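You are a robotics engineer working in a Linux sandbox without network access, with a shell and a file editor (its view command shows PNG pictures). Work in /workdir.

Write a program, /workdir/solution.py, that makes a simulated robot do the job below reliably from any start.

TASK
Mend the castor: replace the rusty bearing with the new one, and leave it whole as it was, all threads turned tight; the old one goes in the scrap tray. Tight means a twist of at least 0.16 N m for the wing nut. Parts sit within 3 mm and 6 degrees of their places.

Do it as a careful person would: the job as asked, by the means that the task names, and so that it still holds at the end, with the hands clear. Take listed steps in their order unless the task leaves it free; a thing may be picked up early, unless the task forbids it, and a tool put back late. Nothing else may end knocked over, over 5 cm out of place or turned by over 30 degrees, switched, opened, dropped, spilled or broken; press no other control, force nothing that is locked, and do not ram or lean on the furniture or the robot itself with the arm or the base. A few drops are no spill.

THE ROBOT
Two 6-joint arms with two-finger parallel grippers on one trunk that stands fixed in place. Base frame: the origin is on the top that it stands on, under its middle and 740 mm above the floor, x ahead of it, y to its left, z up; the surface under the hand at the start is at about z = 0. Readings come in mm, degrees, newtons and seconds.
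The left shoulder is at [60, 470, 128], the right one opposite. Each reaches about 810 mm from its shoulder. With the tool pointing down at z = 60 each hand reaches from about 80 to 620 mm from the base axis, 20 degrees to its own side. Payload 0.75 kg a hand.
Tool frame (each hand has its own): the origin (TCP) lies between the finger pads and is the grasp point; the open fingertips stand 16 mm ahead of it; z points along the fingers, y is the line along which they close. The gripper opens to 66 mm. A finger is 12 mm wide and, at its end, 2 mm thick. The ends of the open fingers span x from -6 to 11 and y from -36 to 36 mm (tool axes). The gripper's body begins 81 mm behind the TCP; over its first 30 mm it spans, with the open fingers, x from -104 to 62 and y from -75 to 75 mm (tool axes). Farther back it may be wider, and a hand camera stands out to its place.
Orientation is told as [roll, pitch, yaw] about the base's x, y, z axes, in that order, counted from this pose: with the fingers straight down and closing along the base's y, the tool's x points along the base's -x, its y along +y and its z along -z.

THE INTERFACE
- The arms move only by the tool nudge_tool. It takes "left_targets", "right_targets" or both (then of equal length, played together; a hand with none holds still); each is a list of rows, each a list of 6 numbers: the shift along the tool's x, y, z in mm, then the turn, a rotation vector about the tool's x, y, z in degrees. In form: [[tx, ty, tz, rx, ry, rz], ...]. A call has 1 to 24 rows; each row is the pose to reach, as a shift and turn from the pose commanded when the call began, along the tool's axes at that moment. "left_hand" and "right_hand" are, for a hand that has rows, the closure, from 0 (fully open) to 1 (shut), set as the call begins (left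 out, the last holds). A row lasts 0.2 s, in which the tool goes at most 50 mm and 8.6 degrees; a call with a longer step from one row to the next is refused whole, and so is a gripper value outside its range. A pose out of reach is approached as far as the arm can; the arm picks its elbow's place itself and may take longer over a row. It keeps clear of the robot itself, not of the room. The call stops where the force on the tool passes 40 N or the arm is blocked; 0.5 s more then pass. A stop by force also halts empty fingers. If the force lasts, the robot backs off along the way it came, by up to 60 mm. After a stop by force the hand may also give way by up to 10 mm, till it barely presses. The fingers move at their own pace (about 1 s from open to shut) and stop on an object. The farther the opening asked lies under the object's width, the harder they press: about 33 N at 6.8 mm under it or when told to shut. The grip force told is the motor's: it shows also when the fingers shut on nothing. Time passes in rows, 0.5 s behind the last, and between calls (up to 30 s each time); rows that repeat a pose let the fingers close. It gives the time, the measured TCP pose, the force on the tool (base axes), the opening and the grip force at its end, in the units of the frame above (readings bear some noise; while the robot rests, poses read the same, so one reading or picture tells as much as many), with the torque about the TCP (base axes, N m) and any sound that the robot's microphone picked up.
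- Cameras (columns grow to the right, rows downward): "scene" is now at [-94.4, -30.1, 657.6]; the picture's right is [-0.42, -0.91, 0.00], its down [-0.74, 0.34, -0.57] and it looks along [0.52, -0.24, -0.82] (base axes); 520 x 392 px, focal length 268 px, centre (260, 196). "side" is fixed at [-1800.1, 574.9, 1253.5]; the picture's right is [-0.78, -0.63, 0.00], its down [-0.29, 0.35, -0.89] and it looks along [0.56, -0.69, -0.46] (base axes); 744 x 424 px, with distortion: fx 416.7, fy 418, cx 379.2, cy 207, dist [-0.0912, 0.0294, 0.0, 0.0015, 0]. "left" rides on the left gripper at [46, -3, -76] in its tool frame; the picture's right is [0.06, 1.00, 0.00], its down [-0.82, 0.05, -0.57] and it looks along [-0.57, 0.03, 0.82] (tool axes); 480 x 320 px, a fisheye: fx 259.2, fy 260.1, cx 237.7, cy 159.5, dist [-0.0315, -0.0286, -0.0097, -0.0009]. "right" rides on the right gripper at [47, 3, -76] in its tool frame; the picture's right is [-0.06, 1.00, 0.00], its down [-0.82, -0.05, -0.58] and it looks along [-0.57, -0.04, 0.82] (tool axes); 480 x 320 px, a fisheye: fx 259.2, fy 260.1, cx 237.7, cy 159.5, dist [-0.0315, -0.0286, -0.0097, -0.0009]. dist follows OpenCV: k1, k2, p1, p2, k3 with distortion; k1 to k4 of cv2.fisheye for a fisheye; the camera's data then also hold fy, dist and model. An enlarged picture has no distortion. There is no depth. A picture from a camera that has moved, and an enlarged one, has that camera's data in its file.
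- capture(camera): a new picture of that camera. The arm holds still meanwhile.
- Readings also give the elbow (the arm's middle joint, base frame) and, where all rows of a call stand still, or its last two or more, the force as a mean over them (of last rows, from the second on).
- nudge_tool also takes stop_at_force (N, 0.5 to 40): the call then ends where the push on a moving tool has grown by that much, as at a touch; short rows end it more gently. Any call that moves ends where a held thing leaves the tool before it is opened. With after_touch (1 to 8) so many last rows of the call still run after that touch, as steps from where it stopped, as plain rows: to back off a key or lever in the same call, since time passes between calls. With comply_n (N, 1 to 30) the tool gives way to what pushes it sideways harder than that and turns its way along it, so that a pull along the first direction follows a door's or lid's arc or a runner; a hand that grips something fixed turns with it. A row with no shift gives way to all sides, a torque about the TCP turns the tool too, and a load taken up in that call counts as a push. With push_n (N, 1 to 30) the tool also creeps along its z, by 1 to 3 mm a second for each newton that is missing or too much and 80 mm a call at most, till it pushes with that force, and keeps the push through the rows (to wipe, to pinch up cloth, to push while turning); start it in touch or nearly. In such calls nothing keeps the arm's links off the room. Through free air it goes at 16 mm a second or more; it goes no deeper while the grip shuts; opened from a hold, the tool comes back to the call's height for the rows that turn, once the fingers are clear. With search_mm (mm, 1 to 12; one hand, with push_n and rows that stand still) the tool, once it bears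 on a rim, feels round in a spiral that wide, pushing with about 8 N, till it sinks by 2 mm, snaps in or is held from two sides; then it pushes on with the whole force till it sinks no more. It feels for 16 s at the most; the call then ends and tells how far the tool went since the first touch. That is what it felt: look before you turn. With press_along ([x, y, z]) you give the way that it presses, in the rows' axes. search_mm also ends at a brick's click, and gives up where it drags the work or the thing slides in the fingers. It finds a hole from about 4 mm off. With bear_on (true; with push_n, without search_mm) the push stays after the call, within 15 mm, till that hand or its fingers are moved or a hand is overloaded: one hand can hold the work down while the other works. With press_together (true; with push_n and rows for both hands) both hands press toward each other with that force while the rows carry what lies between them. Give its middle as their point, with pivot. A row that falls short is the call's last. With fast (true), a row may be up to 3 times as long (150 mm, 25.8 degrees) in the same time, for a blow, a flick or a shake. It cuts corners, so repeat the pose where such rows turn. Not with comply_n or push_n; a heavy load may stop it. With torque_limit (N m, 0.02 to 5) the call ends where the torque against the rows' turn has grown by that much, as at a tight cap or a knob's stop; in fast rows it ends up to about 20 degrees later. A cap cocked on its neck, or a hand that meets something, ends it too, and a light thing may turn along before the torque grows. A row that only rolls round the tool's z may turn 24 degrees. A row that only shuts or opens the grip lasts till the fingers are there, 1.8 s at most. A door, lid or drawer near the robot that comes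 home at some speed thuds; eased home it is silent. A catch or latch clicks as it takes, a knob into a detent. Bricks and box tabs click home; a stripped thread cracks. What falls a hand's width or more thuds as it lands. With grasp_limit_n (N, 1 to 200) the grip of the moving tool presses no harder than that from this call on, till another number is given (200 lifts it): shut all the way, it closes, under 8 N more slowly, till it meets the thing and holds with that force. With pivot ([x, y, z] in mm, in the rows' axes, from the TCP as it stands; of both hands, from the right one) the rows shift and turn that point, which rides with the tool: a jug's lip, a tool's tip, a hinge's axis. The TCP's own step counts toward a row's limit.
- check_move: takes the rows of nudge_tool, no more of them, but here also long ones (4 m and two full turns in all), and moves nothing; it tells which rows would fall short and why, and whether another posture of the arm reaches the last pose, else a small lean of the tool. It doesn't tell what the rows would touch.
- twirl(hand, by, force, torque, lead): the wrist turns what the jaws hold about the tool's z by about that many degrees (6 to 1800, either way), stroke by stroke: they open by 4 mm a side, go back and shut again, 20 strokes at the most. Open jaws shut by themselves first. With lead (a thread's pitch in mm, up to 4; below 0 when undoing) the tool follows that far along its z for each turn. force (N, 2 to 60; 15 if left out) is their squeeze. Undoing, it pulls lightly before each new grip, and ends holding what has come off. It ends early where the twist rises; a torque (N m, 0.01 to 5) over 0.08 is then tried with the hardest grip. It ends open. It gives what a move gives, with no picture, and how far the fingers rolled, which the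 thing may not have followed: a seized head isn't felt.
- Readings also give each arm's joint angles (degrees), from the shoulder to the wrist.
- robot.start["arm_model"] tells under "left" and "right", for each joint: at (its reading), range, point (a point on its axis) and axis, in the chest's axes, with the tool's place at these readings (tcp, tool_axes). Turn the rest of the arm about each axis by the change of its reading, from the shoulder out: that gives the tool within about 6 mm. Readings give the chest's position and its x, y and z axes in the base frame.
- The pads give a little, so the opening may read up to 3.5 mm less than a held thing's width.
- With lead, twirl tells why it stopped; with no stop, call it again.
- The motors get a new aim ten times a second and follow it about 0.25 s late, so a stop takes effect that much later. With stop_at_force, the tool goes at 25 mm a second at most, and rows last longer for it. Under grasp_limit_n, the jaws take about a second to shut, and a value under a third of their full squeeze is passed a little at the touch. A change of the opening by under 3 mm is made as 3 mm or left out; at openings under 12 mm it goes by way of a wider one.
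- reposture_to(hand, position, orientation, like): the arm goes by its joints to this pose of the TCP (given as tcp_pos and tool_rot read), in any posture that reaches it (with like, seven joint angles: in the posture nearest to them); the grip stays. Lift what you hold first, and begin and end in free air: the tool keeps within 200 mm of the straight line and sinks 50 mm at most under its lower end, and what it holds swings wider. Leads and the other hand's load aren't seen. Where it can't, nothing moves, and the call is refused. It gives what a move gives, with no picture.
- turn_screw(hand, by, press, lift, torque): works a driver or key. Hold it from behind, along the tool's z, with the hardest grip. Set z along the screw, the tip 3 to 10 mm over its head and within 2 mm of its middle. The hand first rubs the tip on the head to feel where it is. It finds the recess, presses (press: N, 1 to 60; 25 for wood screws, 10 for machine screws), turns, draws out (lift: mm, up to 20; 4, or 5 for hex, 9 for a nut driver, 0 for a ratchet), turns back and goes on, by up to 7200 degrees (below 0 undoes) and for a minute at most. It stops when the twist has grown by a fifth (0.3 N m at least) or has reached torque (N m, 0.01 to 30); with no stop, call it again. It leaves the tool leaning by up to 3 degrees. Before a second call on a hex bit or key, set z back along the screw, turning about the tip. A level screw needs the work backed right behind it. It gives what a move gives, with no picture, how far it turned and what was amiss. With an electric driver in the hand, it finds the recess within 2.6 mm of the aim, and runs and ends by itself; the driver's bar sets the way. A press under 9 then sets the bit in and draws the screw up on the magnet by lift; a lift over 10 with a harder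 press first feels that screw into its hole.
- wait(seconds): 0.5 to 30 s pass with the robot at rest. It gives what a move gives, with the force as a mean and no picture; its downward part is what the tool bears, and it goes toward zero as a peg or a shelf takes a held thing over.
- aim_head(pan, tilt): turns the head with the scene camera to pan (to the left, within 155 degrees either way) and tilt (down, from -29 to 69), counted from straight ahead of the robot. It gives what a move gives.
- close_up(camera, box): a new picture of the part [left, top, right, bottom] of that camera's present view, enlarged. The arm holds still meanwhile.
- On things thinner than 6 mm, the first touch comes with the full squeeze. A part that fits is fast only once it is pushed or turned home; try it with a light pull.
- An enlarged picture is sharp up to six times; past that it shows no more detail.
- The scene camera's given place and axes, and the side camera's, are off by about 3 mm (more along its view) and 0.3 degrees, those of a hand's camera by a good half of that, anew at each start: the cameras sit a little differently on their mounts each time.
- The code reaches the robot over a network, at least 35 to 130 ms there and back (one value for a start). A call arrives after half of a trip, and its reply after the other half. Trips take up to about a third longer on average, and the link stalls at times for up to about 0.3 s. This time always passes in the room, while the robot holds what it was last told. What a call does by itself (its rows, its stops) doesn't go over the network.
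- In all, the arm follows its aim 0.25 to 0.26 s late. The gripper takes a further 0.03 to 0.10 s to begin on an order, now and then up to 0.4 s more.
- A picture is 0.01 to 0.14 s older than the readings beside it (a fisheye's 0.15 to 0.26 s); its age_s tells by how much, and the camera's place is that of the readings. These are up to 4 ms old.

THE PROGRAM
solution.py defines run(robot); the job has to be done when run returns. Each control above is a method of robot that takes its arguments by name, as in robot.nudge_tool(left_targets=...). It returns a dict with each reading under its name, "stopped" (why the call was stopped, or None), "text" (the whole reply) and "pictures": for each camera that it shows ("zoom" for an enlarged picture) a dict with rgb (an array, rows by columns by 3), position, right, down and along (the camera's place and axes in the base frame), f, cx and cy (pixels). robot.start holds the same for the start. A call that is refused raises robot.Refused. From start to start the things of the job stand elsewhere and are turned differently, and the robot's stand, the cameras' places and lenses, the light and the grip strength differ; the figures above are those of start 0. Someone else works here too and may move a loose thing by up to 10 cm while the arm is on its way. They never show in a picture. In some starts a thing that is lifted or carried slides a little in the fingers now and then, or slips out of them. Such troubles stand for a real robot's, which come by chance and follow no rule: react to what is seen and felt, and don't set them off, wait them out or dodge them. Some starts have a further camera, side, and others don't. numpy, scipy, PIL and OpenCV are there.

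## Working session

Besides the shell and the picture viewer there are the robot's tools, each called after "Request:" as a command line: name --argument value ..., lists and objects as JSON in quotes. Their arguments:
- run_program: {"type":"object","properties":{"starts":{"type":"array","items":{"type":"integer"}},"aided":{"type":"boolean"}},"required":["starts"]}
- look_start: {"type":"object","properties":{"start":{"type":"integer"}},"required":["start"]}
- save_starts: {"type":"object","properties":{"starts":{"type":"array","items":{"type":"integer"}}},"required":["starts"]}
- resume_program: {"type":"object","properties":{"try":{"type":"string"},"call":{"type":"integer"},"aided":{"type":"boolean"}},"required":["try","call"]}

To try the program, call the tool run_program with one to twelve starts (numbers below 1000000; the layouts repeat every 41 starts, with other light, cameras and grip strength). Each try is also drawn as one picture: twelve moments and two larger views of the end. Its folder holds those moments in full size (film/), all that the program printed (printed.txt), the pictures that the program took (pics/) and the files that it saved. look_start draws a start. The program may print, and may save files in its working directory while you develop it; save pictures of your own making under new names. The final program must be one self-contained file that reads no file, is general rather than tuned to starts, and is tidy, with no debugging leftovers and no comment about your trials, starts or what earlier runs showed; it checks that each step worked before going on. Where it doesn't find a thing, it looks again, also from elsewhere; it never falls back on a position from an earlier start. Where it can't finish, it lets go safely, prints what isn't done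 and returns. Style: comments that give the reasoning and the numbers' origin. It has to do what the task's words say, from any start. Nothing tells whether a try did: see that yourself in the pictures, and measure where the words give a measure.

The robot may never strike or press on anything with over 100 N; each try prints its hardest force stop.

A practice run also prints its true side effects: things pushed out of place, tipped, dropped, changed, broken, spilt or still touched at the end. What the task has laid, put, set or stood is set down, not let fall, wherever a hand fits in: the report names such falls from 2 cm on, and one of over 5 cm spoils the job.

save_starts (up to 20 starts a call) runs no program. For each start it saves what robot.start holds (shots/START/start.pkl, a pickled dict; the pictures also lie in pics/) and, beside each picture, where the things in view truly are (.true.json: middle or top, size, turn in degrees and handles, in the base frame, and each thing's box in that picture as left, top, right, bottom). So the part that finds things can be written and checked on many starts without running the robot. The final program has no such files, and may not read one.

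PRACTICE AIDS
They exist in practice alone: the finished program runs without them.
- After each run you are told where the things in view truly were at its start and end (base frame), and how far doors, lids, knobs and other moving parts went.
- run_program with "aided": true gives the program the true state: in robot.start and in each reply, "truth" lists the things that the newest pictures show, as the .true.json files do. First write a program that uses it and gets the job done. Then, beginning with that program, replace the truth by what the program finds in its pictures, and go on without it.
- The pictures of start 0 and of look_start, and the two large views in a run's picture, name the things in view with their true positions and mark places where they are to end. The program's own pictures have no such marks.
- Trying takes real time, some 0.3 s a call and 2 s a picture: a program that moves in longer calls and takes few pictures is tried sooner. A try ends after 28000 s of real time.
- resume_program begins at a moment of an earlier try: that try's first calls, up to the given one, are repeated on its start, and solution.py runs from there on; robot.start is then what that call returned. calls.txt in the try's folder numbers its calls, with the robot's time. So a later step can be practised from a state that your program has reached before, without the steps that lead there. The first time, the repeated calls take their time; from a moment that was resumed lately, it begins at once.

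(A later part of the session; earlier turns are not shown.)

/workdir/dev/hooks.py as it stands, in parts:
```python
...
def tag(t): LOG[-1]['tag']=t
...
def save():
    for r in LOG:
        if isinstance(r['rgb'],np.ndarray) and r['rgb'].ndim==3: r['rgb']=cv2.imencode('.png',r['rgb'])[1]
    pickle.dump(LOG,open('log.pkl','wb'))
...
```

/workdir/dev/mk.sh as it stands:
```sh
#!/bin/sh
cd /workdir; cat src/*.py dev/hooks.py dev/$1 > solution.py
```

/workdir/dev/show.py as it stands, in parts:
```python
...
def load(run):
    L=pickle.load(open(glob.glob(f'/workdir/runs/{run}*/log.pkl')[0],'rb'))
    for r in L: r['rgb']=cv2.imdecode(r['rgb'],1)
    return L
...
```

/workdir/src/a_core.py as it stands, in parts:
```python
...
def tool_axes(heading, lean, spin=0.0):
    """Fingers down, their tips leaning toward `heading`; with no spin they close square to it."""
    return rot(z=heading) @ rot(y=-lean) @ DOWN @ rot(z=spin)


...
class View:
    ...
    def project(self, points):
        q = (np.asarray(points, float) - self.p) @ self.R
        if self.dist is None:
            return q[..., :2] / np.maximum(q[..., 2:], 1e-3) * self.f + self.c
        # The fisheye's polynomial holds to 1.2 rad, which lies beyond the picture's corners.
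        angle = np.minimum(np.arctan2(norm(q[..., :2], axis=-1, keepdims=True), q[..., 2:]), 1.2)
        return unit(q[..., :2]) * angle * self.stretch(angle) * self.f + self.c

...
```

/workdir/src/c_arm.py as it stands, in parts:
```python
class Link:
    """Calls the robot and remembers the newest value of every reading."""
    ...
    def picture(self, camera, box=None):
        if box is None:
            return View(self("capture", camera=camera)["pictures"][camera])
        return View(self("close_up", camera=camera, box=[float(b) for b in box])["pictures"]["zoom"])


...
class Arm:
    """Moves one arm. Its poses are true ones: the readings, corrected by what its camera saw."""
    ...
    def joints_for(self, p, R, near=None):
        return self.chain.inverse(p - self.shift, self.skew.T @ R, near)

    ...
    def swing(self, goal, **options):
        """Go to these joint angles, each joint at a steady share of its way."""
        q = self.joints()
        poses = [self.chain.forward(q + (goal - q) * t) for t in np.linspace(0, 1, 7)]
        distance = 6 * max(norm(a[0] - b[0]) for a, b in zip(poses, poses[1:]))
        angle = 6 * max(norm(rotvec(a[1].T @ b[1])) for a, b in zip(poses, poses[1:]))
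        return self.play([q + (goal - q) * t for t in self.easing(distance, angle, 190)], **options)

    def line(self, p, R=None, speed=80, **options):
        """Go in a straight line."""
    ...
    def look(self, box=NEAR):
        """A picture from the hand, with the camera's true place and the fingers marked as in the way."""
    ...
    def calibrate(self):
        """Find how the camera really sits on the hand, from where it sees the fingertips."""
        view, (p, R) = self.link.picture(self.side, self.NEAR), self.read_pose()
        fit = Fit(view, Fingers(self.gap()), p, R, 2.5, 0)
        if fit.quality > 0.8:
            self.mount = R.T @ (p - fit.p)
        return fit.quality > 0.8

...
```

```bash
cd /workdir; cat dev/e14.py dev/dv.py dev/show.py dev/col.py t1.py; python t1.py
```

```text
def run(robot):
    try: go(robot)
    except Exception: traceback.print_exc(file=sys.stdout)
    save()
class X:
    def __init__(s,robot,ck=None):
        s.link=Link(robot); st=pickle.load(open('/workdir/shots/1/start.pkl','rb')); s.link.state={**st,**s.link.state}
        s.C=np.r_[350,70,0.]; s.a=Arm(s.link,'left'); s.hd=s.a.heading(s.C); s.u=toward(s.hd)
        s.stack=[OLD,RACE,COVER,SLEEVE,BUMPER,WASHER]; s.lying={}; s.inhand=None
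        if ck:
            d=pickle.load(open(glob.glob('/workdir/runs/%s*/ck.pkl'%ck[0])[0],'rb'))[ck[1]]
            s.a.shift,s.a.skew,s.a.mount,s.a.lag=d['arm']; P={p.name:p for p in (OLD,NEW,RACE,COVER,SLEEVE,BUMPER,WASHER,NUT)}
            s.stack=[P[n] for n in d['stack']]; s.lying={P[n]:x for n,x in d['lying'].items()}; NCALL[0]=d['n']; s.site=d['site']; s.inhand=d.get('inhand')
        s.ck={}
    def mark(s,name):
        a=s.a; s.ck[name]=dict(arm=(a.shift,a.skew,a.mount,a.lag),stack=[p.name for p in s.stack],lying={p.name:x for p,x in s.lying.items()},n=NCALL[0],site=s.site,inhand=s.inhand)
        pickle.dump(s.ck,open('ck.pkl','wb')); print('== mark',name,NCALL[0])
    def shape(s): return Shape(CROWN+[(x,p.seat) for p in s.stack for x in p.solids])
    def tip(s): p,R=s.a.pose(); return p+R@TIP
    def rep(s,t,o=None,ref=None):
        a=s.a; print(' ',t,'tip',s.tip()-(s.C if ref is None else ref),'F',a.reading('contact_force'),'gap',a.gap(),a.reading('gripper_force'))
    def sight(s,t,play=2.5,turn=1.,view=None):
        a=s.a; v=view or a.look(); tag(t)
        f=Fit(v,s.shape(),s.C,LEVEL,play,[turn,turn,0],[0,0,160]); a.correct(f,s.C); s.site=(a.shift,a.skew)
        LOG[-1]['err']=(a.joints(),a.shift,a.skew)
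        print('  sight',t,'q %.2f'%f.quality,f.moved[:5],'shift',a.shift,rotvec(a.skew)); return v
    def held(s,part,v,t):
        p,R=s.a.pose(); hp,hR=s.inhand
        f=Fit(v,part.shape,p+R@hp,R@hR,2,[3,3,3*(part is NUT)],[0,0,part.hold+3]); s.inhand=(R.T@(f.p-p),R.T@f.R)
        print('  held',t,'q %.2f'%f.quality,f.moved,'tilt %.1f'%tilt_of(f.R[:,2]),'foot',f.p,tr(part))
        v.blockers.append(blocker(part.shape,f.p,f.R,v)); return f
    def roll(s,angle,dz=0,**k):
        n=int(np.ceil(abs(angle)/22.5)); return s.a.nudge([[0,0,-dz*(i+1)/n,0,0,angle*(i+1)/n] for i in range(n)],**k)
    def gate(s,R=None,z=245):
        a=s.a; R=tool_axes(s.hd,15) if R is None else R
        if norm((s.tip()-s.C)[:2])>100:
            a.shift,a.skew=s.site; a.swing(a.joints_for(s.C+(z+15)*UP-90*s.u-R@TIP,R))
        a.line(s.C+z*UP-R@TIP,R,rest=2,speed=110); return R
    def park(s,part,xy):
        a=s.a; P=np.r_[xy,0.]; R=tool_axes(a.heading(P),15)@s.extra
        a.swing(a.joints_for(s.C+260*UP-100*s.u-R@TIP,tool_axes(s.hd,15)))
        hp,hR=s.inhand
        a.swing(a.joints_for(P+70*UP-R@hp,R),rest=1); v=a.look(); tag('over '+part.name); s.held(part,v,'over')
        a.line(P+14*UP-R@hp,R); s.rep('low',ref=P)
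        o=a.nudge([[0.]*6]*10,push_n=3,press_along=(R.T@-UP).tolist()); s.rep('pressed',ref=P)
        v=a.look(); tag('down '+part.name); s.held(part,v,'down')
        a.grip(66); s.rep('open',ref=P); a.line(s.a.pose()[0]+50*UP-35*toward(a.heading(P)),rest=1)
        v=a.look(); tag('left '+part.name); print('   ',tr(part)); T=np.r_[TRUTH[part.name]['centre'][:2],0]
        f=Fit(v,part.shape,P,rot(z=TRUTH[part.name]['yaw']),4,[2,2,0]); a.correct(f,T); LOG[-1]['err']=(a.joints(),a.shift,a.skew)
        print('  lying q %.2f'%f.quality,f.moved[:5],'shift',a.shift,rotvec(a.skew)); s.lying[part]=T
    def take_off(s,part):
        a=s.a; R=s.gate(); s.sight('gate '+part.name,4,1.5)
        G=s.C+(part.seat+part.hold)*UP-R@TIP; up=part.height-part.hold+6
        a.reach(G+up*UP,R,1.5,2,rest=1); s.sight('above '+part.name); a.reach(G+up*UP,R,1.2,3); s.rep('above')
        a.reach(G,R,1.,4); s.rep('at'); a.grip(0,grasp_limit_n=15); s.rep('grip')
        p,Rn=a.pose(); s.inhand=(Rn.T@(s.C+part.seat*UP-p),Rn.T); s.stack.remove(part)
        v=a.look(); tag('gripped '+part.name); s.held(part,v,'gripped')
        a.line(p+(238-part.seat)*UP,speed=50,rest=1); s.rep('lifted')
        v=a.look(); tag('lifted '+part.name); s.held(part,v,'lifted'); s.sight('lifted '+part.name,view=v)
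import glob
def pick(s,part,hd=None):
    a=s.a; P=s.lying[part]; hd=a.heading(P) if hd is None else hd; R=tool_axes(hd,15 if part is not NUT else 0); u=toward(hd); tip=TIP*([1,1,1] if part is not NUT else [0,1,1])
    if norm((s.tip()-s.C)[:2])<60: a.swing(a.joints_for(s.C+260*UP-100*s.u-tool_axes(s.hd,15)@TIP,tool_axes(s.hd,15)))
    a.swing(a.joints_for(P+60*UP-35*u-R@tip,R),rest=2); v=a.look(); tag('find '+part.name)
    f=Fit(v,part.shape,P,rot(z=hd),5,[2,2,5*(part is NUT)]); a.correct(f,P); print('  lying q %.2f'%f.quality,f.moved[:5],'shift',a.shift,rotvec(a.skew))
    G=P+max(part.hold,2.)*UP-R@tip; up=part.height-part.hold+8
    a.reach(G+up*UP,R,1.5,2,rest=1); v=a.look(); tag('near '+part.name)
    f=Fit(v,part.shape,P,rot(z=hd),2,[1,1,5*(part is NUT)]); a.correct(f,P); print('  lying q %.2f'%f.quality,f.moved[:5],'shift',a.shift,rotvec(a.skew)); LOG[-1]['err']=(a.joints(),a.shift,a.skew)
    a.reach(G+up*UP,R,1.5,2); a.reach(G,R,1.,3); s.rep('at',ref=P); a.grip(0,grasp_limit_n=25); s.rep('grip',ref=P)
    p,Rn=a.pose(); s.inhand=(Rn.T@(P-p),Rn.T@rot(z=hd)); a.line(p+60*UP); del s.lying[part]
def put_on(s,part):
    a=s.a; R=tool_axes(s.hd,15) if part is not NUT else tool_axes(s.hd,0); s.gate(R,245+part.hold-(10 if part is NUT else 0)); C=s.C
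    v=a.look(); tag('gate on '+part.name); s.held(part,v,'gate'); s.sight('gate on '+part.name,3,1.,view=v)
    hp,hR=s.inhand; R=righting(R@hR[:,2])@R
    for k in range(2):
        a.reach(C+218*UP-R@hp,R,.6,4,rest=1)
        v=a.look(); tag('poised '+part.name); f=s.held(part,v,'poised'); s.sight('poised '+part.name,1.5,.5,view=v); hp,hR=s.inhand
        p,Rn=a.pose(); off=p+Rn@hp-C; print('  off',off)
        if norm(off[:2])<.7: break
    else: a.reach(C+218*UP-R@hp,R,.6,4)
    p,Rn=a.pose(); a.line(C+max(part.seat+2,198)*UP-R@hp,R,speed=20); s.rep('entered'); v=a.look(); tag('entered '+part.name); s.held(part,v,'entered')
    if part is NUT: return
    a.line(C+(part.seat+2)*UP-R@hp,R,speed=40); s.rep('down')
    a.nudge([[0.]*6]*8,push_n=3,press_along=(R.T@-UP).tolist()); s.rep('pressed'); v=a.look(); tag('seated '+part.name); s.held(part,v,'seated')
    a.grip(66); s.stack.append(part); a.line(C+245*UP-R@TIP,R,speed=100,rest=1); s.sight('done '+part.name); print('   ',tr(part))
def go(robot):
    s=X(robot,('017','top race')); a=s.a; C=s.C; a.shift=np.array([-7.6,-5.5,-1.9]); a.skew=rot(-2.3,.5,0); NCALL[0]=275; s.stack=[]
    for k in range(8):
        Rn=a.pose()[1]; up=Rn.T@UP
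        o=a.nudge([np.r_[up*8*(i+1)/3,up*7*(i+1)/3].tolist() for i in range(3)],pivot=TIP.tolist()); s.rep('pull%d'%k)
        if o['stopped'] or s.tip()[2]>222: break
    p,Rn=a.pose(); s.inhand=(TIP+Rn.T@UP*4,Rn.T); v=a.look(); tag('out'); s.held(OLD,v,'out'); s.extra=LEVEL
    s.park(OLD,(150,100)); s.mark('old')
    s.lying[NEW]=np.array([126,-77,0.]); pick(s,NEW); s.mark('new'); put_on(s,NEW); s.mark('newon')
    for part in (RACE,COVER,SLEEVE,BUMPER,WASHER,NUT):
        print(part.name); pick(s,part); s.mark('got '+part.name); put_on(s,part); s.mark(part.name)
import pickle,time,sys,glob
def load_src(*names):
    g={}
    src=''.join(open(f).read() for f in sorted(glob.glob('/workdir/src/*.py')) if not names or f.split('/')[-1][0] in names)
    exec(compile(src,'src','exec'),g); return g
import numpy as np,cv2
np.set_printoptions(precision=2,suppress=True,linewidth=170)
def draw(v,res,k=2,tag='',gamma=1):
    im=cv2.resize(((v.rgb/255)**gamma*255).astype(np.uint8),None,fx=k,fy=k,interpolation=cv2.INTER_CUBIC)
    for r in res if isinstance(res,list) else [res]:
        if r is not None and hasattr(r,'borne_out'):
            for (x,y),g in zip(r.pixels,r.borne_out): cv2.circle(im,(int((x+.5)*k),int((y+.5)*k)),1,(0,255,0) if g else (255,0,255),-1)
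    cv2.putText(im,tag,(3,14),0,.5,(255,255,0),1)
    return im
def sheet(ims,n,f='/tmp/a.png'):
    w=max(i.shape[1] for i in ims);h=max(i.shape[0] for i in ims)
    M=np.zeros((h*((len(ims)+n-1)//n),w*n,3),np.uint8)
    for k,i in enumerate(ims): M[h*(k//n):h*(k//n)+i.shape[0],w*(k%n):w*(k%n)+i.shape[1]]=i
    cv2.imwrite(f,M[...,::-1])
from dv import *
import re,types
def load(run):
    L=pickle.load(open(glob.glob(f'/workdir/runs/{run}*/log.pkl')[0],'rb'))
    for r in L: r['rgb']=cv2.imdecode(r['rgb'],1)
    return L
if __name__=='__main__':
    L=load(sys.argv[1]); pat=sys.argv[2]; n=int(sys.argv[3]) if len(sys.argv)>3 else 3; k=float(sys.argv[4]) if len(sys.argv)>4 else 1; fits=len(sys.argv)<6
    ims=[]
    for i,r in enumerate(L):
        if re.search(pat,f"{i}#{r['tag']}#{r['camera']}#{r['n']}"):
            F=[types.SimpleNamespace(**f) for f in r['fits'] if f['borne_out'] is not None] if fits else []
            ims.append(draw(types.SimpleNamespace(rgb=r['rgb']),F[-2:],k,f"{i} {r['tag']} c{r['n']} "+' '.join('%.2f'%f.quality for f in F),.75))
    sheet(ims,n)
from dv import *
import json
globals().update(load_src('a'))
rows={}
for s in range(60):
    st=pickle.load(open(f'../shots/{s}/start.pkl','rb')); v=View(st['pictures']['scene'])
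    T={t['name']:t for t in json.load(open(f'../shots/{s}/pics/000_scene.true.json'))['things']}
    if 'red bumper' not in T: continue
    C=np.r_[T['red bumper']['centre'][:2],0]; im=v.rgb.astype(np.float32)
    def col(P): return np.median(sample(im,v.project(np.array(P))[None])[0],0)
    ang=np.arange(0,360,30); circ=np.array([toward(a) for a in ang])
    g=np.stack(np.meshgrid(np.arange(100,500,20),np.arange(-100,300,20),[0]),-1).reshape(-1,3)
    d={'mat':col(g),'red':col(C+[0,0,170]+29*np.array([toward(a) for a in range(150,220,10)])),'blue':col(C+[[-45,y,9] for y in range(-60,30,10)]),
       'black':col(C+[0,0,149]+29*np.array([toward(a) for a in range(160,210,10)]))}
    if 'new bearing' in T: d['gold']=col(np.array(T['new bearing']['centre'])+[0,0,3]+23.5*circ); d['gold2']=col(np.array(T['new bearing']['centre'])+[0,0,3]+11*circ)
    if 'castor scrap' in T: d['orange']=col(np.array(T['castor scrap']['top'])+25*circ)
    for k,c in d.items():
        l=np.log(c+6); m=np.log(d['mat']+6)
        rows.setdefault(k,[]).append(np.r_[c,l[0]-l[1],l[2]-l[1],(l-m)[0]-(l-m)[1],(l-m)[2]-(l-m)[1],(l-m).mean()])
for k,r in rows.items():
    r=np.array(r); print(k,len(r)); 
    for q in(3,50,97): print('   ',np.percentile(r,q,axis=0))
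import json,pickle,glob
for s in range(60):
    T={}
    for f in glob.glob(f'shots/{s}/pics/*.true.json'):
        for t in json.load(open(f))['things']: T[t['name']]=t
    d=pickle.load(open(f'shots/{s}/start.pkl','rb'))
    g=lambda n:(T[n].get('centre',T[n].get('top'))[:2],T[n]['yaw']) if n in T else None
    print(s,len(d['pictures']),'C',g('wing nut'),'B',g('new bearing'),'T',g('castor scrap'),'L',g('leaflet'),'f',d['pictures']['scene']['f'],[n for n in T if n not in ('wing nut','new bearing','castor scrap','leaflet','top race','dust cover','steel sleeve','red bumper','thick washer','rusty bearing','scrap tray') and 'tile' not in n and 'pump' not in n and n not in('valve ball','screw collar','draining block')])
0 4 C ([300.0, -30.0], -90.0) B ([234.0, -193.0], 34.0) T ([280.0, -330.0], -90.0) L None f 268.4 []
1 4 C ([350.0, 70.0], -90.0) B ([126.0, -77.0], 18.0) T ([330.0, -230.0], -90.0) L None f 257.6 []
2 4 C ([350.0, 70.0], -90.0) B ([378.0, -104.0], 12.0) T ([232.0, -83.0], 68.0) L None f 244.1 []
3 4 C ([350.0, 70.0], -90.0) B ([170.0, -10.0], 173.0) T ([293.0, -207.0], 140.0) L None f 248.0 []
4 4 C ([400.0, 70.0], -90.0) B ([242.0, -70.0], 57.0) T ([380.0, -230.0], -90.0) L ([601.0, -261.0], -100.0) f 212.3 []
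5 4 C ([300.0, -30.0], -90.0) B ([301.0, -219.0], 149.0) T ([128.0, -183.0], -123.0) L None f 199.8 []
6 4 C ([350.0, 70.0], -90.0) B ([217.0, 66.0], 87.0) T ([198.0, -42.0], 97.0) L ([530.0, -251.0], -110.0) f 199.9 []
7 4 C ([350.0, 70.0], -90.0) B ([295.0, -99.0], 19.0) T ([330.0, -230.0], -90.0) L None f 254.6 []
8 4 C ([350.0, 70.0], -90.0) B ([231.0, 91.0], -177.0) T ([330.0, -230.0], -90.0) L None f 240.8 []
9 4 C ([400.0, 70.0], -90.0) B ([246.0, 31.0], 128.0) T ([287.0, -211.0], 179.0) L ([573.0, -265.0], -96.0) f 233.1 []
10 4 C ([350.0, 70.0], -90.0) B ([243.0, 62.0], -71.0) T ([311.0, -158.0], 107.0) L ([555.0, -249.0], -85.0) f 270.2 []
11 4 C ([350.0, 20.0], -90.0) B ([191.0, -237.0], 100.0) T ([315.0, -187.0], -175.0) L None f 210.7 []
12 4 C ([300.0, 20.0], -90.0) B ([136.0, -169.0], 174.0) T ([302.0, -206.0], 121.0) L None f 211.1 []
13 4 C ([350.0, 70.0], -90.0) B ([116.0, 50.0], 70.0) T ([330.0, -230.0], -90.0) L None f 196.8 []
14 4 C ([300.0, 20.0], -90.0) B ([184.0, -38.0], 144.0) T ([280.0, -280.0], -90.0) L ([514.0, -363.0], -90.0) f 217.3 []
15 4 C ([300.0, 20.0], -90.0) B ([154.0, -48.0], 122.0) T ([280.0, -280.0], -90.0) L None f 216.3 []
16 4 C ([300.0, 70.0], -90.0) B ([178.0, -24.0], -37.0) T ([177.0, -197.0], 62.0) L ([470.0, -234.0], -98.0) f 217.8 []
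17 4 C ([350.0, -30.0], -90.0) B ([275.0, -222.0], 163.0) T ([330.0, -330.0], -90.0) L None f 197.4 []
18 4 C ([350.0, 70.0], -90.0) B ([223.0, 47.0], -89.0) T ([247.0, -207.0], -46.0) L ([568.0, -199.0], -89.0) f 243.0 []
19 4 C ([350.0, 70.0], -90.0) B ([213.0, -17.0], -177.0) T ([330.0, -230.0], -90.0) L None f 195.4 []
20 4 C ([400.0, 70.0], -90.0) B ([183.0, -54.0], 91.0) T ([380.0, -230.0], -90.0) L None f 261.1 []
21 4 C ([300.0, 20.0], -90.0) B ([266.0, -150.0], 5.0) T ([127.0, -191.0], -39.0) L None f 211.4 []
22 4 C ([350.0, 70.0], -90.0) B ([251.0, -108.0], -120.0) T ([330.0, -230.0], -90.0) L ([558.0, -277.0], -90.0) f 217.8 []
23 4 C ([300.0, 70.0], -90.0) B ([212.0, -82.0], -143.0) T ([280.0, -230.0], -90.0) L None f 205.4 []
24 4 C ([350.0, 70.0], -90.0) B ([213.0, 66.0], -55.0) T ([330.0, -230.0], -90.0) L None f 221.3 []
25 4 C ([350.0, 70.0], -90.0) B ([224.0, 113.0], 144.0) T ([196.0, -149.0], -92.0) L ([512.0, -315.0], -109.0) f 232.9 []
26 4 C ([350.0, 70.0], -90.0) B ([206.0, 17.0], 40.0) T ([330.0, -230.0], -90.0) L None f 235.1 []
27 4 C ([350.0, 20.0], -90.0) B ([264.0, -87.0], -35.0) T ([216.0, -242.0], -173.0) L None f 210.0 []
28 4 C ([400.0, 70.0], -90.0) B ([295.0, -66.0], 89.0) T ([380.0, -230.0], -90.0) L None f 244.7 []
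29 4 C ([300.0, 20.0], -90.0) B ([170.0, -83.0], -152.0) T ([280.0, -280.0], -90.0) L ([494.0, -266.0], -89.0) f 222.1 []
30 4 C ([350.0, 70.0], -90.0) B ([496.0, 33.0], 175.0) T ([218.0, -66.0], 42.0) L ([531.0, -303.0], -109.0) f 193.8 []
31 4 C ([350.0, 70.0], -90.0) B ([436.0, 76.0], 11.0) T ([290.0, -212.0], 103.0) L None f 209.2 []
32 4 C ([400.0, 70.0], -90.0) B ([273.0, -2.0], 10.0) T ([262.0, -145.0], 1.0) L None f 220.5 []
33 4 C ([350.0, -30.0], -90.0) B ([217.0, -128.0], 154.0) T ([280.0, -271.0], -34.0) L None f 266.5 []
34 4 C ([350.0, 70.0], -90.0) B ([199.0, -21.0], -154.0) T ([330.0, -230.0], -90.0) L None f 251.2 []
35 4 C ([400.0, 70.0], -90.0) B ([434.0, -119.0], -35.0) T ([380.0, -230.0], -90.0) L None f 196.7 []
36 4 C ([300.0, 70.0], -90.0) B ([190.0, -96.0], -14.0) T ([280.0, -230.0], -90.0) L None f 216.6 []
37 4 C ([350.0, 70.0], -90.0) B ([462.0, 69.0], -108.0) T ([330.0, -230.0], -90.0) L None f 255.6 []
38 4 C ([350.0, 70.0], -90.0) B ([375.0, -115.0], -116.0) T ([239.0, -205.0], -104.0) L None f 231.1 []
39 4 C ([350.0, 70.0], -90.0) B ([162.0, -35.0], 15.0) T ([330.0, -230.0], -90.0) L None f 246.6 []
40 4 C ([300.0, 20.0], -90.0) B ([48.0, -116.0], 149.0) T ([280.0, -280.0], -90.0) L ([505.0, -167.0], -85.0) f 233.6 []
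41 4 C ([300.0, -30.0], -90.0) B ([234.0, -193.0], 34.0) T ([280.0, -330.0], -90.0) L None f 247.1 []
42 4 C ([350.0, 70.0], -90.0) B ([126.0, -77.0], 18.0) T ([330.0, -230.0], -90.0) L None f 216.3 []
43 4 C ([350.0, 70.0], -90.0) B ([378.0, -104.0], 12.0) T ([232.0, -83.0], 68.0) L None f 264.4 []
44 4 C ([350.0, 70.0], -90.0) B ([170.0, -10.0], 173.0) T ([293.0, -207.0], 140.0) L None f 211.6 []
45 4 C ([400.0, 70.0], -90.0) B ([242.0, -70.0], 57.0) T ([380.0, -230.0], -90.0) L None f 246.7 []
46 4 C ([300.0, -30.0], -90.0) B ([301.0, -219.0], 149.0) T ([128.0, -183.0], -123.0) L None f 239.9 []
47 4 C ([350.0, 70.0], -90.0) B ([217.0, 66.0], 87.0) T ([198.0, -42.0], 97.0) L None f 203.9 []
48 4 C ([350.0, 70.0], -90.0) B ([295.0, -99.0], 19.0) T ([330.0, -230.0], -90.0) L None f 267.8 []
49 4 C ([350.0, 70.0], -90.0) B ([231.0, 91.0], -177.0) T ([330.0, -230.0], -90.0) L ([551.0, -301.0], -101.0) f 235.2 []
50 4 C ([400.0, 70.0], -90.0) B ([246.0, 31.0], 128.0) T ([287.0, -211.0], 179.0) L None f 251.5 []
51 4 C ([350.0, 70.0], -90.0) B ([243.0, 62.0], -71.0) T ([311.0, -158.0], 107.0) L ([555.0, -249.0], -85.0) f 229.0 []
52 4 C ([350.0, 20.0], -90.0) B ([191.0, -236.0], 100.0) T ([315.0, -187.0], -175.0) L None f 248.1 []
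53 4 C ([300.0, 20.0], -90.0) B ([136.0, -169.0], 174.0) T ([302.0, -206.0], 121.0) L None f 205.8 []
54 4 C ([350.0, 70.0], -90.0) B ([116.0, 50.0], 70.0) T ([330.0, -230.0], -90.0) L None f 221.2 []
55 4 C ([300.0, 20.0], -90.0) B ([184.0, -38.0], 145.0) T ([280.0, -280.0], -90.0) L None f 220.3 []
56 4 C ([300.0, 20.0], -90.0) B ([154.0, -48.0], 122.0) T ([280.0, -280.0], -90.0) L None f 241.8 []
57 4 C ([300.0, 70.0], -90.0) B ([178.0, -24.0], -37.0) T ([177.0, -197.0], 62.0) L ([470.0, -234.0], -98.0) f 241.7 []
58 4 C ([350.0, -30.0], -90.0) B ([275.0, -222.0], 163.0) T ([330.0, -330.0], -90.0) L None f 208.1 []
59 4 C ([350.0, 70.0], -90.0) B ([223.0, 47.0], -89.0) T ([247.0, -207.0], -46.0) L ([568.0, -199.0], -89.0) f 225.0 []
```

```bash
cd /workdir; ls shots/1 shots/1/pics; cat shots/1/pics/*scene.true.json | python -c "
import json,sys
d=json.load(sys.stdin)
for t in (d if isinstance(d,list) else d['things']): print(t)
"; cat runs/024*/printed.txt | head -80
```

```text
shots/1:
pics
start.pkl

shots/1/pics:
000_left.json
000_left.png
000_left.true.json
000_right.json
000_right.png
000_right.true.json
000_scene.json
000_scene.png
000_scene.true.json
000_side.json
000_side.png
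000_side.true.json
{'name': 'new bearing', 'centre': [126.0, -77.0, 5.0], 'size': [52.0, 52.0, 9.0], 'yaw': 18.0, 'tilt': 0, 'foot_top_z': [0.0, 9.0], 'box': [272, 218, 292, 238]}
{'name': 'top race', 'centre': [350.0, 70.0, 141.0], 'size': [56.0, 56.0, 8.0], 'yaw': -90.0, 'tilt': 0, 'foot_top_z': [137.0, 145.0], 'box': [208, 129, 230, 139]}
{'name': 'dust cover', 'centre': [350.0, 70.0, 151.0], 'size': [58.0, 58.0, 12.0], 'yaw': -90.0, 'tilt': 0, 'foot_top_z': [145.0, 157.0], 'box': [206, 126, 230, 137]}
{'name': 'steel sleeve', 'centre': [350.0, 70.0, 172.0], 'size': [22.0, 22.0, 30.0], 'yaw': -90.0, 'tilt': 0, 'foot_top_z': [157.0, 187.0]}
{'name': 'red bumper', 'centre': [350.0, 70.0, 168.0], 'size': [58.0, 58.0, 22.0], 'yaw': -90.0, 'tilt': 0, 'foot_top_z': [157.0, 179.0], 'box': [204, 112, 229, 134]}
{'name': 'thick washer', 'centre': [350.0, 70.0, 190.0], 'size': [36.0, 34.0, 6.0], 'yaw': -90.0, 'tilt': 0, 'foot_top_z': [187.0, 193.0], 'box': [208, 113, 223, 122]}
{'name': 'wing nut', 'centre': [350.0, 70.0, 206.0], 'size': [51.0, 23.0, 24.0], 'yaw': -90.0, 'tilt': 0, 'foot_top_z': [194.0, 218.0], 'box': [202, 105, 225, 118]}
{'name': 'rusty bearing', 'centre': [350.0, 70.0, 133.0], 'size': [52.0, 52.0, 9.0], 'yaw': -90.0, 'tilt': 0, 'foot_top_z': [128.0, 137.0], 'box': [210, 134, 229, 141]}
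{'name': 'castor scrap', 'top': [330.0, -230.0, 4.0], 'size': [104.0, 124.0], 'yaw': -90.0}
{'name': 'letter o tile', 'centre': [320.0, 515.0, 29.0], 'size': [44.0, 8.0, 46.0], 'yaw': -90.0, 'tilt': 0, 'foot_top_z': [6.0, 52.0], 'box': [51, 168, 77, 178]}
{'name': 'rupee tile', 'centre': [235.0, 515.0, 29.0], 'size': [44.0, 8.0, 46.0], 'yaw': -90.0, 'tilt': 0, 'foot_top_z': [6.0, 52.0], 'box': [42, 195, 69, 205]}
{'name': 'figure nine tile', 'centre': [320.0, 585.0, 29.0], 'size': [44.0, 8.0, 46.0], 'yaw': -90.0, 'tilt': 0, 'foot_top_z': [6.0, 52.0], 'box': [25, 169, 52, 180]}
{'name': 'letter y tile', 'centre': [235.0, 585.0, 29.0], 'size': [44.0, 8.0, 46.0], 'yaw': -90.0, 'tilt': 0, 'foot_top_z': [6.0, 52.0], 'box': [14, 197, 43, 207]}
{'name': 'figure one tile', 'centre': [405.0, 585.0, 29.0], 'size': [44.0, 8.0, 46.0], 'yaw': -90.0, 'tilt': 0, 'foot_top_z': [6.0, 52.0], 'box': [35, 144, 60, 155]}
{'name': 'tile stand', 'centre': [320.0, 585.0, 8.0], 'size': [200.0, 200.0, 16.0], 'yaw': -90.0, 'tilt': 0, 'foot_top_z': [0.0, 16.0], 'box': [0, 147, 90, 214]}
{'name': 'letter i tile', 'centre': [320.0, 655.0, 29.0], 'size': [44.0, 8.0, 46.0], 'yaw': -90.0, 'tilt': 0, 'foot_top_z': [6.0, 52.0], 'box': [0, 171, 27, 181]}
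  pull0 tip [ -1.6   1.1 175.5] F [ -4.8  14.  -28.4] gap 51.1 32.8
  pull1 tip [ -1.8   0.9 184.4] F [ -5.3  16.8 -28.5] gap 51.1 33.1
  pull2 tip [ -2.1   0.7 192.2] F [ -7.6  19.1 -28. ] gap 51.1 32.9
  pull3 tip [ -2.2   0.4 200.6] F [ -7.4  16.5 -26.2] gap 51.1 33.0
  pull4 tip [ -7.   -1.7 231.8] F [-8.3 15.1 -9.4] gap 51.1 33.2
  held out q 0.83 [ 0.7  0.9  0.4 -2.4 -0.5 -0. ] tilt 2.4 foot [343.8  68.9 236.2] ([345.0, 69.0, 239.0], -58.0, 3, 233.0)
  held over q 0.86 [-0.4 -1.6  0.6  0.   0.2 -0. ] tilt 2.8 foot [151.2 101.1  68.3] ([151.0, 103.0, 74.0], -166.0, 3, 68.0)
  low tip [-0.   2.9  8.1] F [ 1.4 -0.8  3. ] gap 51.1 32.9
  pressed tip [-0.4  3.4  0.4] F [-0.2  1.6  0.1] gap 51.1 32.9
  held down q 0.90 [ 0.1  0.2 -0.2 -0.1  0.   0. ] tilt 2.5 foot [149.5 101.2   5.2] ([151.0, 103.0, 11.0], -166.0, 3, 5.0)
  open tip [2.5 5.1 0.6] F [0.5 1.5 1.4] gap 66.0 0.2
    ([151.0, 101.0, 5.0], -166.0, 0, 0.0)
  lying q 0.80 [ 1.6  0.1 -2.1  0.3 -0.2] shift [-8.  -4.2 -0.1] [-2.6  0.7  0. ]
== mark old 291
  lying q 0.83 [ 1.6 -1.1  1.2 -0.5 -0.3] shift [-9.3 -3.7 -0.9] [-2.2  0.9  0. ]
  lying q 0.86 [-1.1 -0.2  0.1 -0.  -0.1] shift [-8.1 -3.5 -1. ] [-2.2  1.   0. ]
  at tip [-0.4  0.7  2. ] F [-0.7  6.6  1. ] gap 66.0 0.1
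  grip tip [-0.3  1.7  2.2] F [0.2 6.9 1.9] gap 50.2 22.6
== mark new 301
  held gate q 0.89 [-0.6  0.5  0.6 -0.2 -0.4  0. ] tilt 1.5 foot [352.2  73.5 245.1] ([351.0, 76.0, 249.0], 46.0, 3, 243.0)
  sight gate on new bearing q 0.71 [ 0.2  0.6 -2.9 -0.3  0.3] shift [-6.6 -8.7  4. ] [-1.3  0.1  0. ]
  held poised q 0.83 [-0.1 -0.1 -0.3  0.   0.   0. ] tilt 0.7 foot [347.9  69.9 216.3] ([348.0, 74.0, 218.0], 46.0, 1, 213.0)
  sight poised new bearing q 0.69 [ 0.5 -0.9  0.4 -0.   0. ] shift [-7.1 -7.8  3.6] [-1.3  0.1  0. ]
  off [ -2.6   0.8 215.9]
  held poised q 0.91 [-0.2 -0.   0.1 -0.1 -0.  -0. ] tilt 0.6 foot [350.2  70.  218.5] ([351.0, 73.0, 220.0], 46.0, 1, 215.0)
  sight poised new bearing q 0.69 [-0.3 -0.2  0.   0.2 -0.2] shift [-6.5 -7.4  3.6] [-1.4  0.3  0. ]
  off [  0.7   0.4 218.4]
  entered tip [ -0.1  -0.4 213.4] F [ 5.2 -7.1 10.6] gap 50.2 22.0
  held entered q 0.86 [-0.2 -0.2 -0.2 -0.1 -0.1  0. ] tilt 1.9 foot [350.   68.4 211.5] ([350.0, 71.0, 214.0], 46.0, 3, 207.0)
  down tip [  0.1  -3.5 157.1] F [-2.9  2.  23.3] gap 49.6 20.2
  pressed tip [  0.2  -3.2 156.5] F [-2.4  2.9  6.4] gap 49.6 19.7
  held seated q 0.74 [0.3 0.5 3.1 4.2 2.9 0. ] tilt 3.4 foot [350.2  66.5 157.7] ([351.0, 70.0, 161.0], 50.0, 2, 156.0)
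  sight done new bearing q 0.38 [ 0.5 -1.8  0.4  0.2 -0.9] shift [-5.4 -5.2  3.2] [-1.6  1.2  0. ]
    ([351.0, 70.0, 161.0], 50.0, 2, 156.0)
== mark newon 322
top race
  lying q 0.88 [-5.5 -2.9 -1.8  0.8  1.8] shift [-2.2 -1.4  3.9] [-2.4 -0.6  0. ]
  lying q 0.89 [-0.5 -0.1  1.9  0.5  1. ] shift [-2.2 -1.   2. ] [-2.9 -1.6 -0. ]
  at tip [ 0.3 -0.5  2.3] F [0.5 0.6 6.5] gap 65.4 0.1
  grip tip [ 0.6 -0.7  2.3] F [2.4 0.3 7. ] gap 54.9 22.7
== mark got top race 332
  held gate q 0.83 [-0.3 -0.8  0.2 -0.2  0.1  0. ] tilt 0.2 foot [345.2  67.8 246. ] ([344.0, 68.0, 248.0], -94.0, 3, 242.0)
  sight gate on top race q 0.32 [ 0.2  0.4  0.2  0.2 -0.4] shift [-4.9 -5.2  3. ] [-1.8  1.6  0. ]
  held poised q 0.83 [-0.3  0.   0.5 -0.2  0.   0. ] tilt 0.5 foot [349.9  69.5 218.7] ([348.0, 70.0, 221.0], -93.0, 2, 215.0)
  sight poised top race q 0.43 [ 1.5 -0.1 -0.6 -0.1 -0.2] shift [-6.1 -5.2  3.6] [-1.7  1.8  0. ]
  off [ -1.3  -0.5 219.4]
  held poised q 0.83 [-0.1  0.  -0.4  0.1 -0.   0. ] tilt 0.2 foot [350.3  70.5 217.4] ([350.0, 71.0, 219.0], -93.0, 2, 213.0)
  sight poised top race q 0.41 [ 0. -0.  0. -0. -0.] shift [-6.1 -5.2  3.6] [-1.7  1.8  0. ]
  off [  0.3   0.5 217.4]
  entered tip [  1.3  -0.2 201.3] F [  9.  -11.9   3.1] gap 54.9 23.1
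  held entered q 0.78 [0.4 0.2 0.  0.1 0.  0. ] tilt 0.3 foot [350.9  70.1 199.3] ([350.0, 71.0, 201.0], -93.0, 3, 195.0)
  down tip [  2.5  -4.1 162.4] F [ 1.  -0.3 17.9] gap 53.9 18.6
  pressed tip [  1.7  -3.2 162.6] F [-2.2  4.8  7.1] gap 53.9 18.7
  held seated q 0.77 [-1.2  1.5  5.9  5.2  3.7  0. ] tilt 4.2 foot [349.8  69.1 166.5] ([350.0, 70.0, 169.0], -99.0, 3, 163.0)
  sight done top race q 0.32 [ 0.5 -0.4  0.2 -0.4  0.2] shift [-7.1 -5.4  3.4] [-1.3  1.6  0. ]
    ([350.0, 70.0, 169.0], -99.0, 3, 163.0)
== mark top race 353
dust cover
  lying q 0.83 [-1.5  0.8  2.2  0.8  1.1] shift [-7.  -5.1  0.6] [-2.1  0.5  0. ]
  lying q 0.82 [-1.3 -1.   0.9  0.   0.3] shift [-5.8 -4.1 -0.4] [-2.1  0.2  0. ]
  at tip [-0.3  0.9  0.9] F [-0.3  1.5  0.4] gap 65.7 0.1
  grip tip [-0.4  2.1  0.9] F [-0.6  2.7  0.6] gap 56.7 22.8
== mark got dust cover 365
  held gate q 0.77 [-0.5  0.7 -0.2 -0.2  0.1 -0. ] tilt 0.6 foot [352.3  66.5 245.5] ([353.0, 67.0, 248.0], -91.0, 2, 241.0)
  sight gate on dust cover q 0.33 [-0.2 -5.9  1.4 -0.2  0.1] shift [-7.   0.1  2. ] [-1.1  1.5  0. ]
  held poised q 0.75 [-0.1 -0.1  0.2  0.1 -0.1 -0. ] tilt 0.6 foot [348.8  70.  219.4] ([349.0, 65.0, 224.0], -91.0, 1, 217.0)
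  sight poised dust cover q 0.27 [ 1.7 -1.8  0.3 -0.2 -0.1] shift [-8.6  1.8  1.7] [-1.   1.6  0. ]
  off [ -2.9   1.6 219.1]
  held poised q 0.78 [ 0.3  0.3 -0.2  0.1  0.   0. ] tilt 0.4 foot [350.3  70.5 217. ] ([352.0, 64.0, 221.0], -91.0, 2, 214.0)
  sight poised dust cover q 0.35 [0.4 0.3 0.2 0.  0. ] shift [-9.   1.5  1.5] [-1.   1.6  0. ]
  off [ -0.1   0.2 216.8]
  entered tip [  0.4  -1.5 209. ] F [ 4.6 -5.9  8.7] gap 56.4 22.0
  held entered q 0.18 [ 0.4 -0.2  2.1  3.4  1.6  0. ] tilt 2.4 foot [351.1  67.5 210.1] ([354.0, 60.0, 213.0], -104.0, 40, 182.0)
   [381] stopped: stopped in row 10 (left hand): the held thing left the tool; the commanded pose is now the measured one
  down tip [ -4.7  -7.8 168.4] F [-3.9  1.3 -2. ] gap 33.5 3.8
  pressed tip [ -5.2  -9.  168.8] F [ 1.1 -4.   8.2] gap 29.4 21.5
  held seated q 0.19 [-0.5 -1.1  0.6  0.8 -1.1 -0. ] tilt 1.3 foot [345.2  58.9 170.6] ([468.0, 24.0, 6.0], 162.0, 180, 0.0)
  sight done dust cover q 0.51 [-1.6  7.1 -0.1  0.  -0.6] shift [-6.4 -5.5  1.6] [-1.   2.1  0.1]
    ([468.0, 24.0, 6.0], 162.0, 180, 0.0)
== mark dust cover 386
```

View /workdir/start0/pics/000_scene.png

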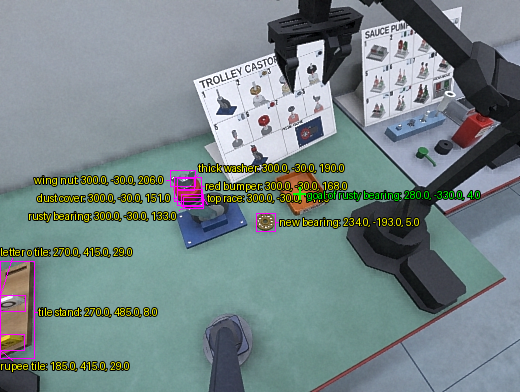

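```bash
cd /workdir; cat > dev/e15.py <<'EOF'
def go(robot):
    link=Link(robot)
    for t in robot.start['truth']: TRUTH[t['name']]=t
    link('aim_head',pan=0,tilt=58)
    arms=[Arm(link,s) for s in('left','right')]
    for a in arms:
        a.swing(a.joints_for(np.r_[300,a.chain.shoulder[1],350],tool_axes(0,0)))
    v=link.picture('scene'); tag('full')
    def cu(P,r,t):
        c=v.project(np.array(P,float)); h=r*v.f[0]/((P-v.p)@v.R[:,2]); w=link.picture('scene',np.r_[c-h,c+h]); tag(t); return w
    C=np.r_[TRUTH['wing nut']['centre'][:2],0]
    w=cu(C+[0,0,90],150,'castor'); cu(np.array(TRUTH['castor scrap']['top']),110,'tray')
    if 'new bearing' in TRUTH: cu(np.array(TRUTH['new bearing']['centre']),60,'new')
    px=v.project(np.array([[x,y,0] for x in(20,600) for y in(-400,400)],float)); lo=np.maximum(px.min(0),0); hi=np.minimum(px.max(0),v.size)
    w2=link.picture('scene',np.r_[lo,hi]); tag('area')
    a=arms[0]; print(w.size,w2.size,lo,hi,a.chain.upper,a.chain.fore,a.chain.hand,a.chain.range.tolist())
    for k,(d,hd,ln) in enumerate((([-90,110,200],-50,20),([60,150,130],-110,30))):
        a.swing(a.joints_for(C+d+[0,0,90],tool_axes(hd,ln))); a.line(C+d,rest=2); a.calibrate(); a.look(None); tag('hand%d'%k); a.line(C+d+[0,0,90])
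EOF
sh dev/mk.sh e15.py
```

```text
(no output)
```

Request:
run_program --starts '[31,30,10]' --aided true

```text
start 31: the program crashed; ended at 0 s after 0 calls; force stops 0; side effects: none; picture: runs/025_start31/film.png
truly, at the start (base frame, mm): new bearing middle [436.0, 76.0, 5.0], turned 11.0 degrees; top race middle [350.0, 70.0, 141.0], turned -90.0 degrees; dust cover middle [350.0, 70.0, 151.0], turned -90.0 degrees; steel sleeve middle [350.0, 70.0, 172.0], turned -90.0 degrees; red bumper middle [350.0, 70.0, 168.0], turned -90.0 degrees; thick washer middle [350.0, 70.0, 190.0], turned -90.0 degrees; wing nut middle [350.0, 70.0, 206.0], turned -90.0 degrees; rusty bearing middle [350.0, 70.0, 133.0], turned -90.0 degrees; castor scrap top [290.0, -212.0, 4.0], turned 103.0 degrees; letter o tile middle [320.0, 515.0, 29.0], turned -90.0 degrees; rupee tile middle [235.0, 515.0, 29.0], turned -90.0 degrees; figure nine tile middle [320.0, 585.0, 29.0], turned -90.0 degrees; letter y tile middle [235.0, 585.0, 29.0], turned -90.0 degrees; figure one tile middle [405.0, 585.0, 29.0], turned -90.0 degrees; tile stand middle [320.0, 585.0, 8.0], turned -90.0 degrees; letter i tile middle [320.0, 655.0, 29.0], turned -90.0 degrees
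truly, at the end (base frame, mm): new bearing middle [436.0, 76.0, 5.0], turned 11.0 degrees; top race middle [350.0, 70.0, 141.0], turned -90.0 degrees; dust cover middle [350.0, 70.0, 151.0], turned -90.0 degrees; steel sleeve middle [350.0, 70.0, 172.0], turned -90.0 degrees; red bumper middle [350.0, 70.0, 168.0], turned -90.0 degrees; thick washer middle [350.0, 70.0, 190.0], turned -90.0 degrees; wing nut middle [350.0, 70.0, 206.0], turned -90.0 degrees; rusty bearing middle [350.0, 70.0, 133.0], turned -90.0 degrees; castor scrap top [290.0, -212.0, 4.0], turned 103.0 degrees; letter o tile middle [320.0, 515.0, 29.0], turned -90.0 degrees; rupee tile middle [235.0, 515.0, 29.0], turned -90.0 degrees; figure nine tile middle [320.0, 585.0, 29.0], turned -90.0 degrees; letter y tile middle [235.0, 585.0, 29.0], turned -90.0 degrees; figure one tile middle [405.0, 585.0, 29.0], turned -90.0 degrees; tile stand middle [320.0, 585.0, 8.0], turned -90.0 degrees; letter i tile middle [320.0, 655.0, 29.0], turned -90.0 degrees
Traceback (most recent call last):
KeyError: 'run'

start 30: the program crashed; ended at 0 s after 0 calls; force stops 0; side effects: none; picture: runs/025_start30/film.png
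truly, at the start (base frame, mm): new bearing middle [496.0, 33.0, 5.0], turned 175.0 degrees; top race middle [350.0, 70.0, 141.0], turned -90.0 degrees; dust cover middle [350.0, 70.0, 151.0], turned -90.0 degrees; red bumper middle [350.0, 70.0, 168.0], turned -90.0 degrees; thick washer middle [350.0, 70.0, 190.0], turned -90.0 degrees; wing nut middle [350.0, 70.0, 206.0], turned -90.0 degrees; rusty bearing middle [350.0, 70.0, 133.0], turned -90.0 degrees; castor scrap top [218.0, -66.0, 4.0], turned 42.0 degrees; green pump head middle [277.0, -660.0, 14.0], turned -90.0 degrees; leaflet middle [531.0, -303.0, 133.0], turned -109.0 degrees; pump spring middle [410.0, -705.0, 34.0], turned -90.0 degrees; screw collar middle [290.0, -745.0, 14.0], turned -90.0 degrees; draining block middle [410.0, -735.0, 20.0], turned -90.0 degrees; pump plunger middle [410.0, -760.0, 41.0], turned -90.0 degrees; scrap tray middle [218.0, -66.0, 14.0], turned 42.0 degrees
truly, at the end (base frame, mm): new bearing middle [496.0, 33.0, 5.0], turned 175.0 degrees; top race middle [350.0, 70.0, 141.0], turned -90.0 degrees; dust cover middle [350.0, 70.0, 151.0], turned -90.0 degrees; red bumper middle [350.0, 70.0, 168.0], turned -90.0 degrees; thick washer middle [350.0, 70.0, 190.0], turned -90.0 degrees; wing nut middle [350.0, 70.0, 206.0], turned -90.0 degrees; rusty bearing middle [350.0, 70.0, 133.0], turned -90.0 degrees; castor scrap top [218.0, -66.0, 4.0], turned 42.0 degrees; green pump head middle [277.0, -660.0, 14.0], turned -90.0 degrees; leaflet middle [531.0, -303.0, 133.0], turned -109.0 degrees; pump spring middle [410.0, -705.0, 34.0], turned -90.0 degrees; screw collar middle [290.0, -745.0, 14.0], turned -90.0 degrees; draining block middle [410.0, -735.0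, 20.0], turned -90.0 degrees; pump plunger middle [410.0, -760.0, 41.0], turned -90.0 degrees; scrap tray middle [218.0, -66.0, 14.0], turned 42.0 degrees
Traceback (most recent call last):
KeyError: 'run'

start 10: the program crashed; ended at 0 s after 0 calls; force stops 0; side effects: none; picture: runs/025_start10/film.png
truly, at the start (base frame, mm): new bearing middle [243.0, 62.0, 5.0], turned -71.0 degrees; top race middle [350.0, 70.0, 141.0], turned -90.0 degrees; dust cover middle [350.0, 70.0, 151.0], turned -90.0 degrees; red bumper middle [350.0, 70.0, 168.0], turned -90.0 degrees; thick washer middle [350.0, 70.0, 190.0], turned -90.0 degrees; wing nut middle [350.0, 70.0, 206.0], turned -90.0 degrees; rusty bearing middle [350.0, 70.0, 133.0], turned -90.0 degrees; castor scrap top [311.0, -158.0, 4.0], turned 107.0 degrees; green pump head middle [277.0, -660.0, 14.0], turned -90.0 degrees; pump spring middle [410.0, -705.0, 34.0], turned -90.0 degrees; leaflet middle [555.0, -249.0, 133.0], turned -85.0 degrees; screw collar middle [290.0, -745.0, 14.0], turned -90.0 degrees; draining block middle [410.0, -735.0, 20.0], turned -90.0 degrees; pump plunger middle [410.0, -760.0, 41.0], turned -90.0 degrees; scrap tray middle [311.0, -158.0, 14.0], turned 107.0 degrees
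truly, at the end (base frame, mm): new bearing middle [243.0, 62.0, 5.0], turned -71.0 degrees; top race middle [350.0, 70.0, 141.0], turned -90.0 degrees; dust cover middle [350.0, 70.0, 151.0], turned -90.0 degrees; red bumper middle [350.0, 70.0, 168.0], turned -90.0 degrees; thick washer middle [350.0, 70.0, 190.0], turned -90.0 degrees; wing nut middle [350.0, 70.0, 206.0], turned -90.0 degrees; rusty bearing middle [350.0, 70.0, 133.0], turned -90.0 degrees; castor scrap top [311.0, -158.0, 4.0], turned 107.0 degrees; green pump head middle [277.0, -660.0, 14.0], turned -90.0 degrees; pump spring middle [410.0, -705.0, 34.0], turned -90.0 degrees; leaflet middle [555.0, -249.0, 133.0], turned -85.0 degrees; screw collar middle [290.0, -745.0, 14.0], turned -90.0 degrees; draining block middle [410.0, -735.0, 20.0], turned -90.0 degrees; pump plunger middle [410.0, -760.0, 41.0], turned -90.0 degrees; scrap tray middle [311.0, -158.0, 14.0], turned 107.0 degrees
Traceback (most recent call last):
KeyError: 'run'
```

```bash
cd /workdir; cat >> dev/hooks.py <<'EOF'
def run(robot):
    try: go(robot)
    except Exception: traceback.print_exc(file=sys.stdout)
    save()
EOF
sh dev/mk.sh e15.py; python -c "import runpy; print(runpy.run_path('solution.py')['run'])"
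```

```text
<function run at 0x7f0b55832520>
```

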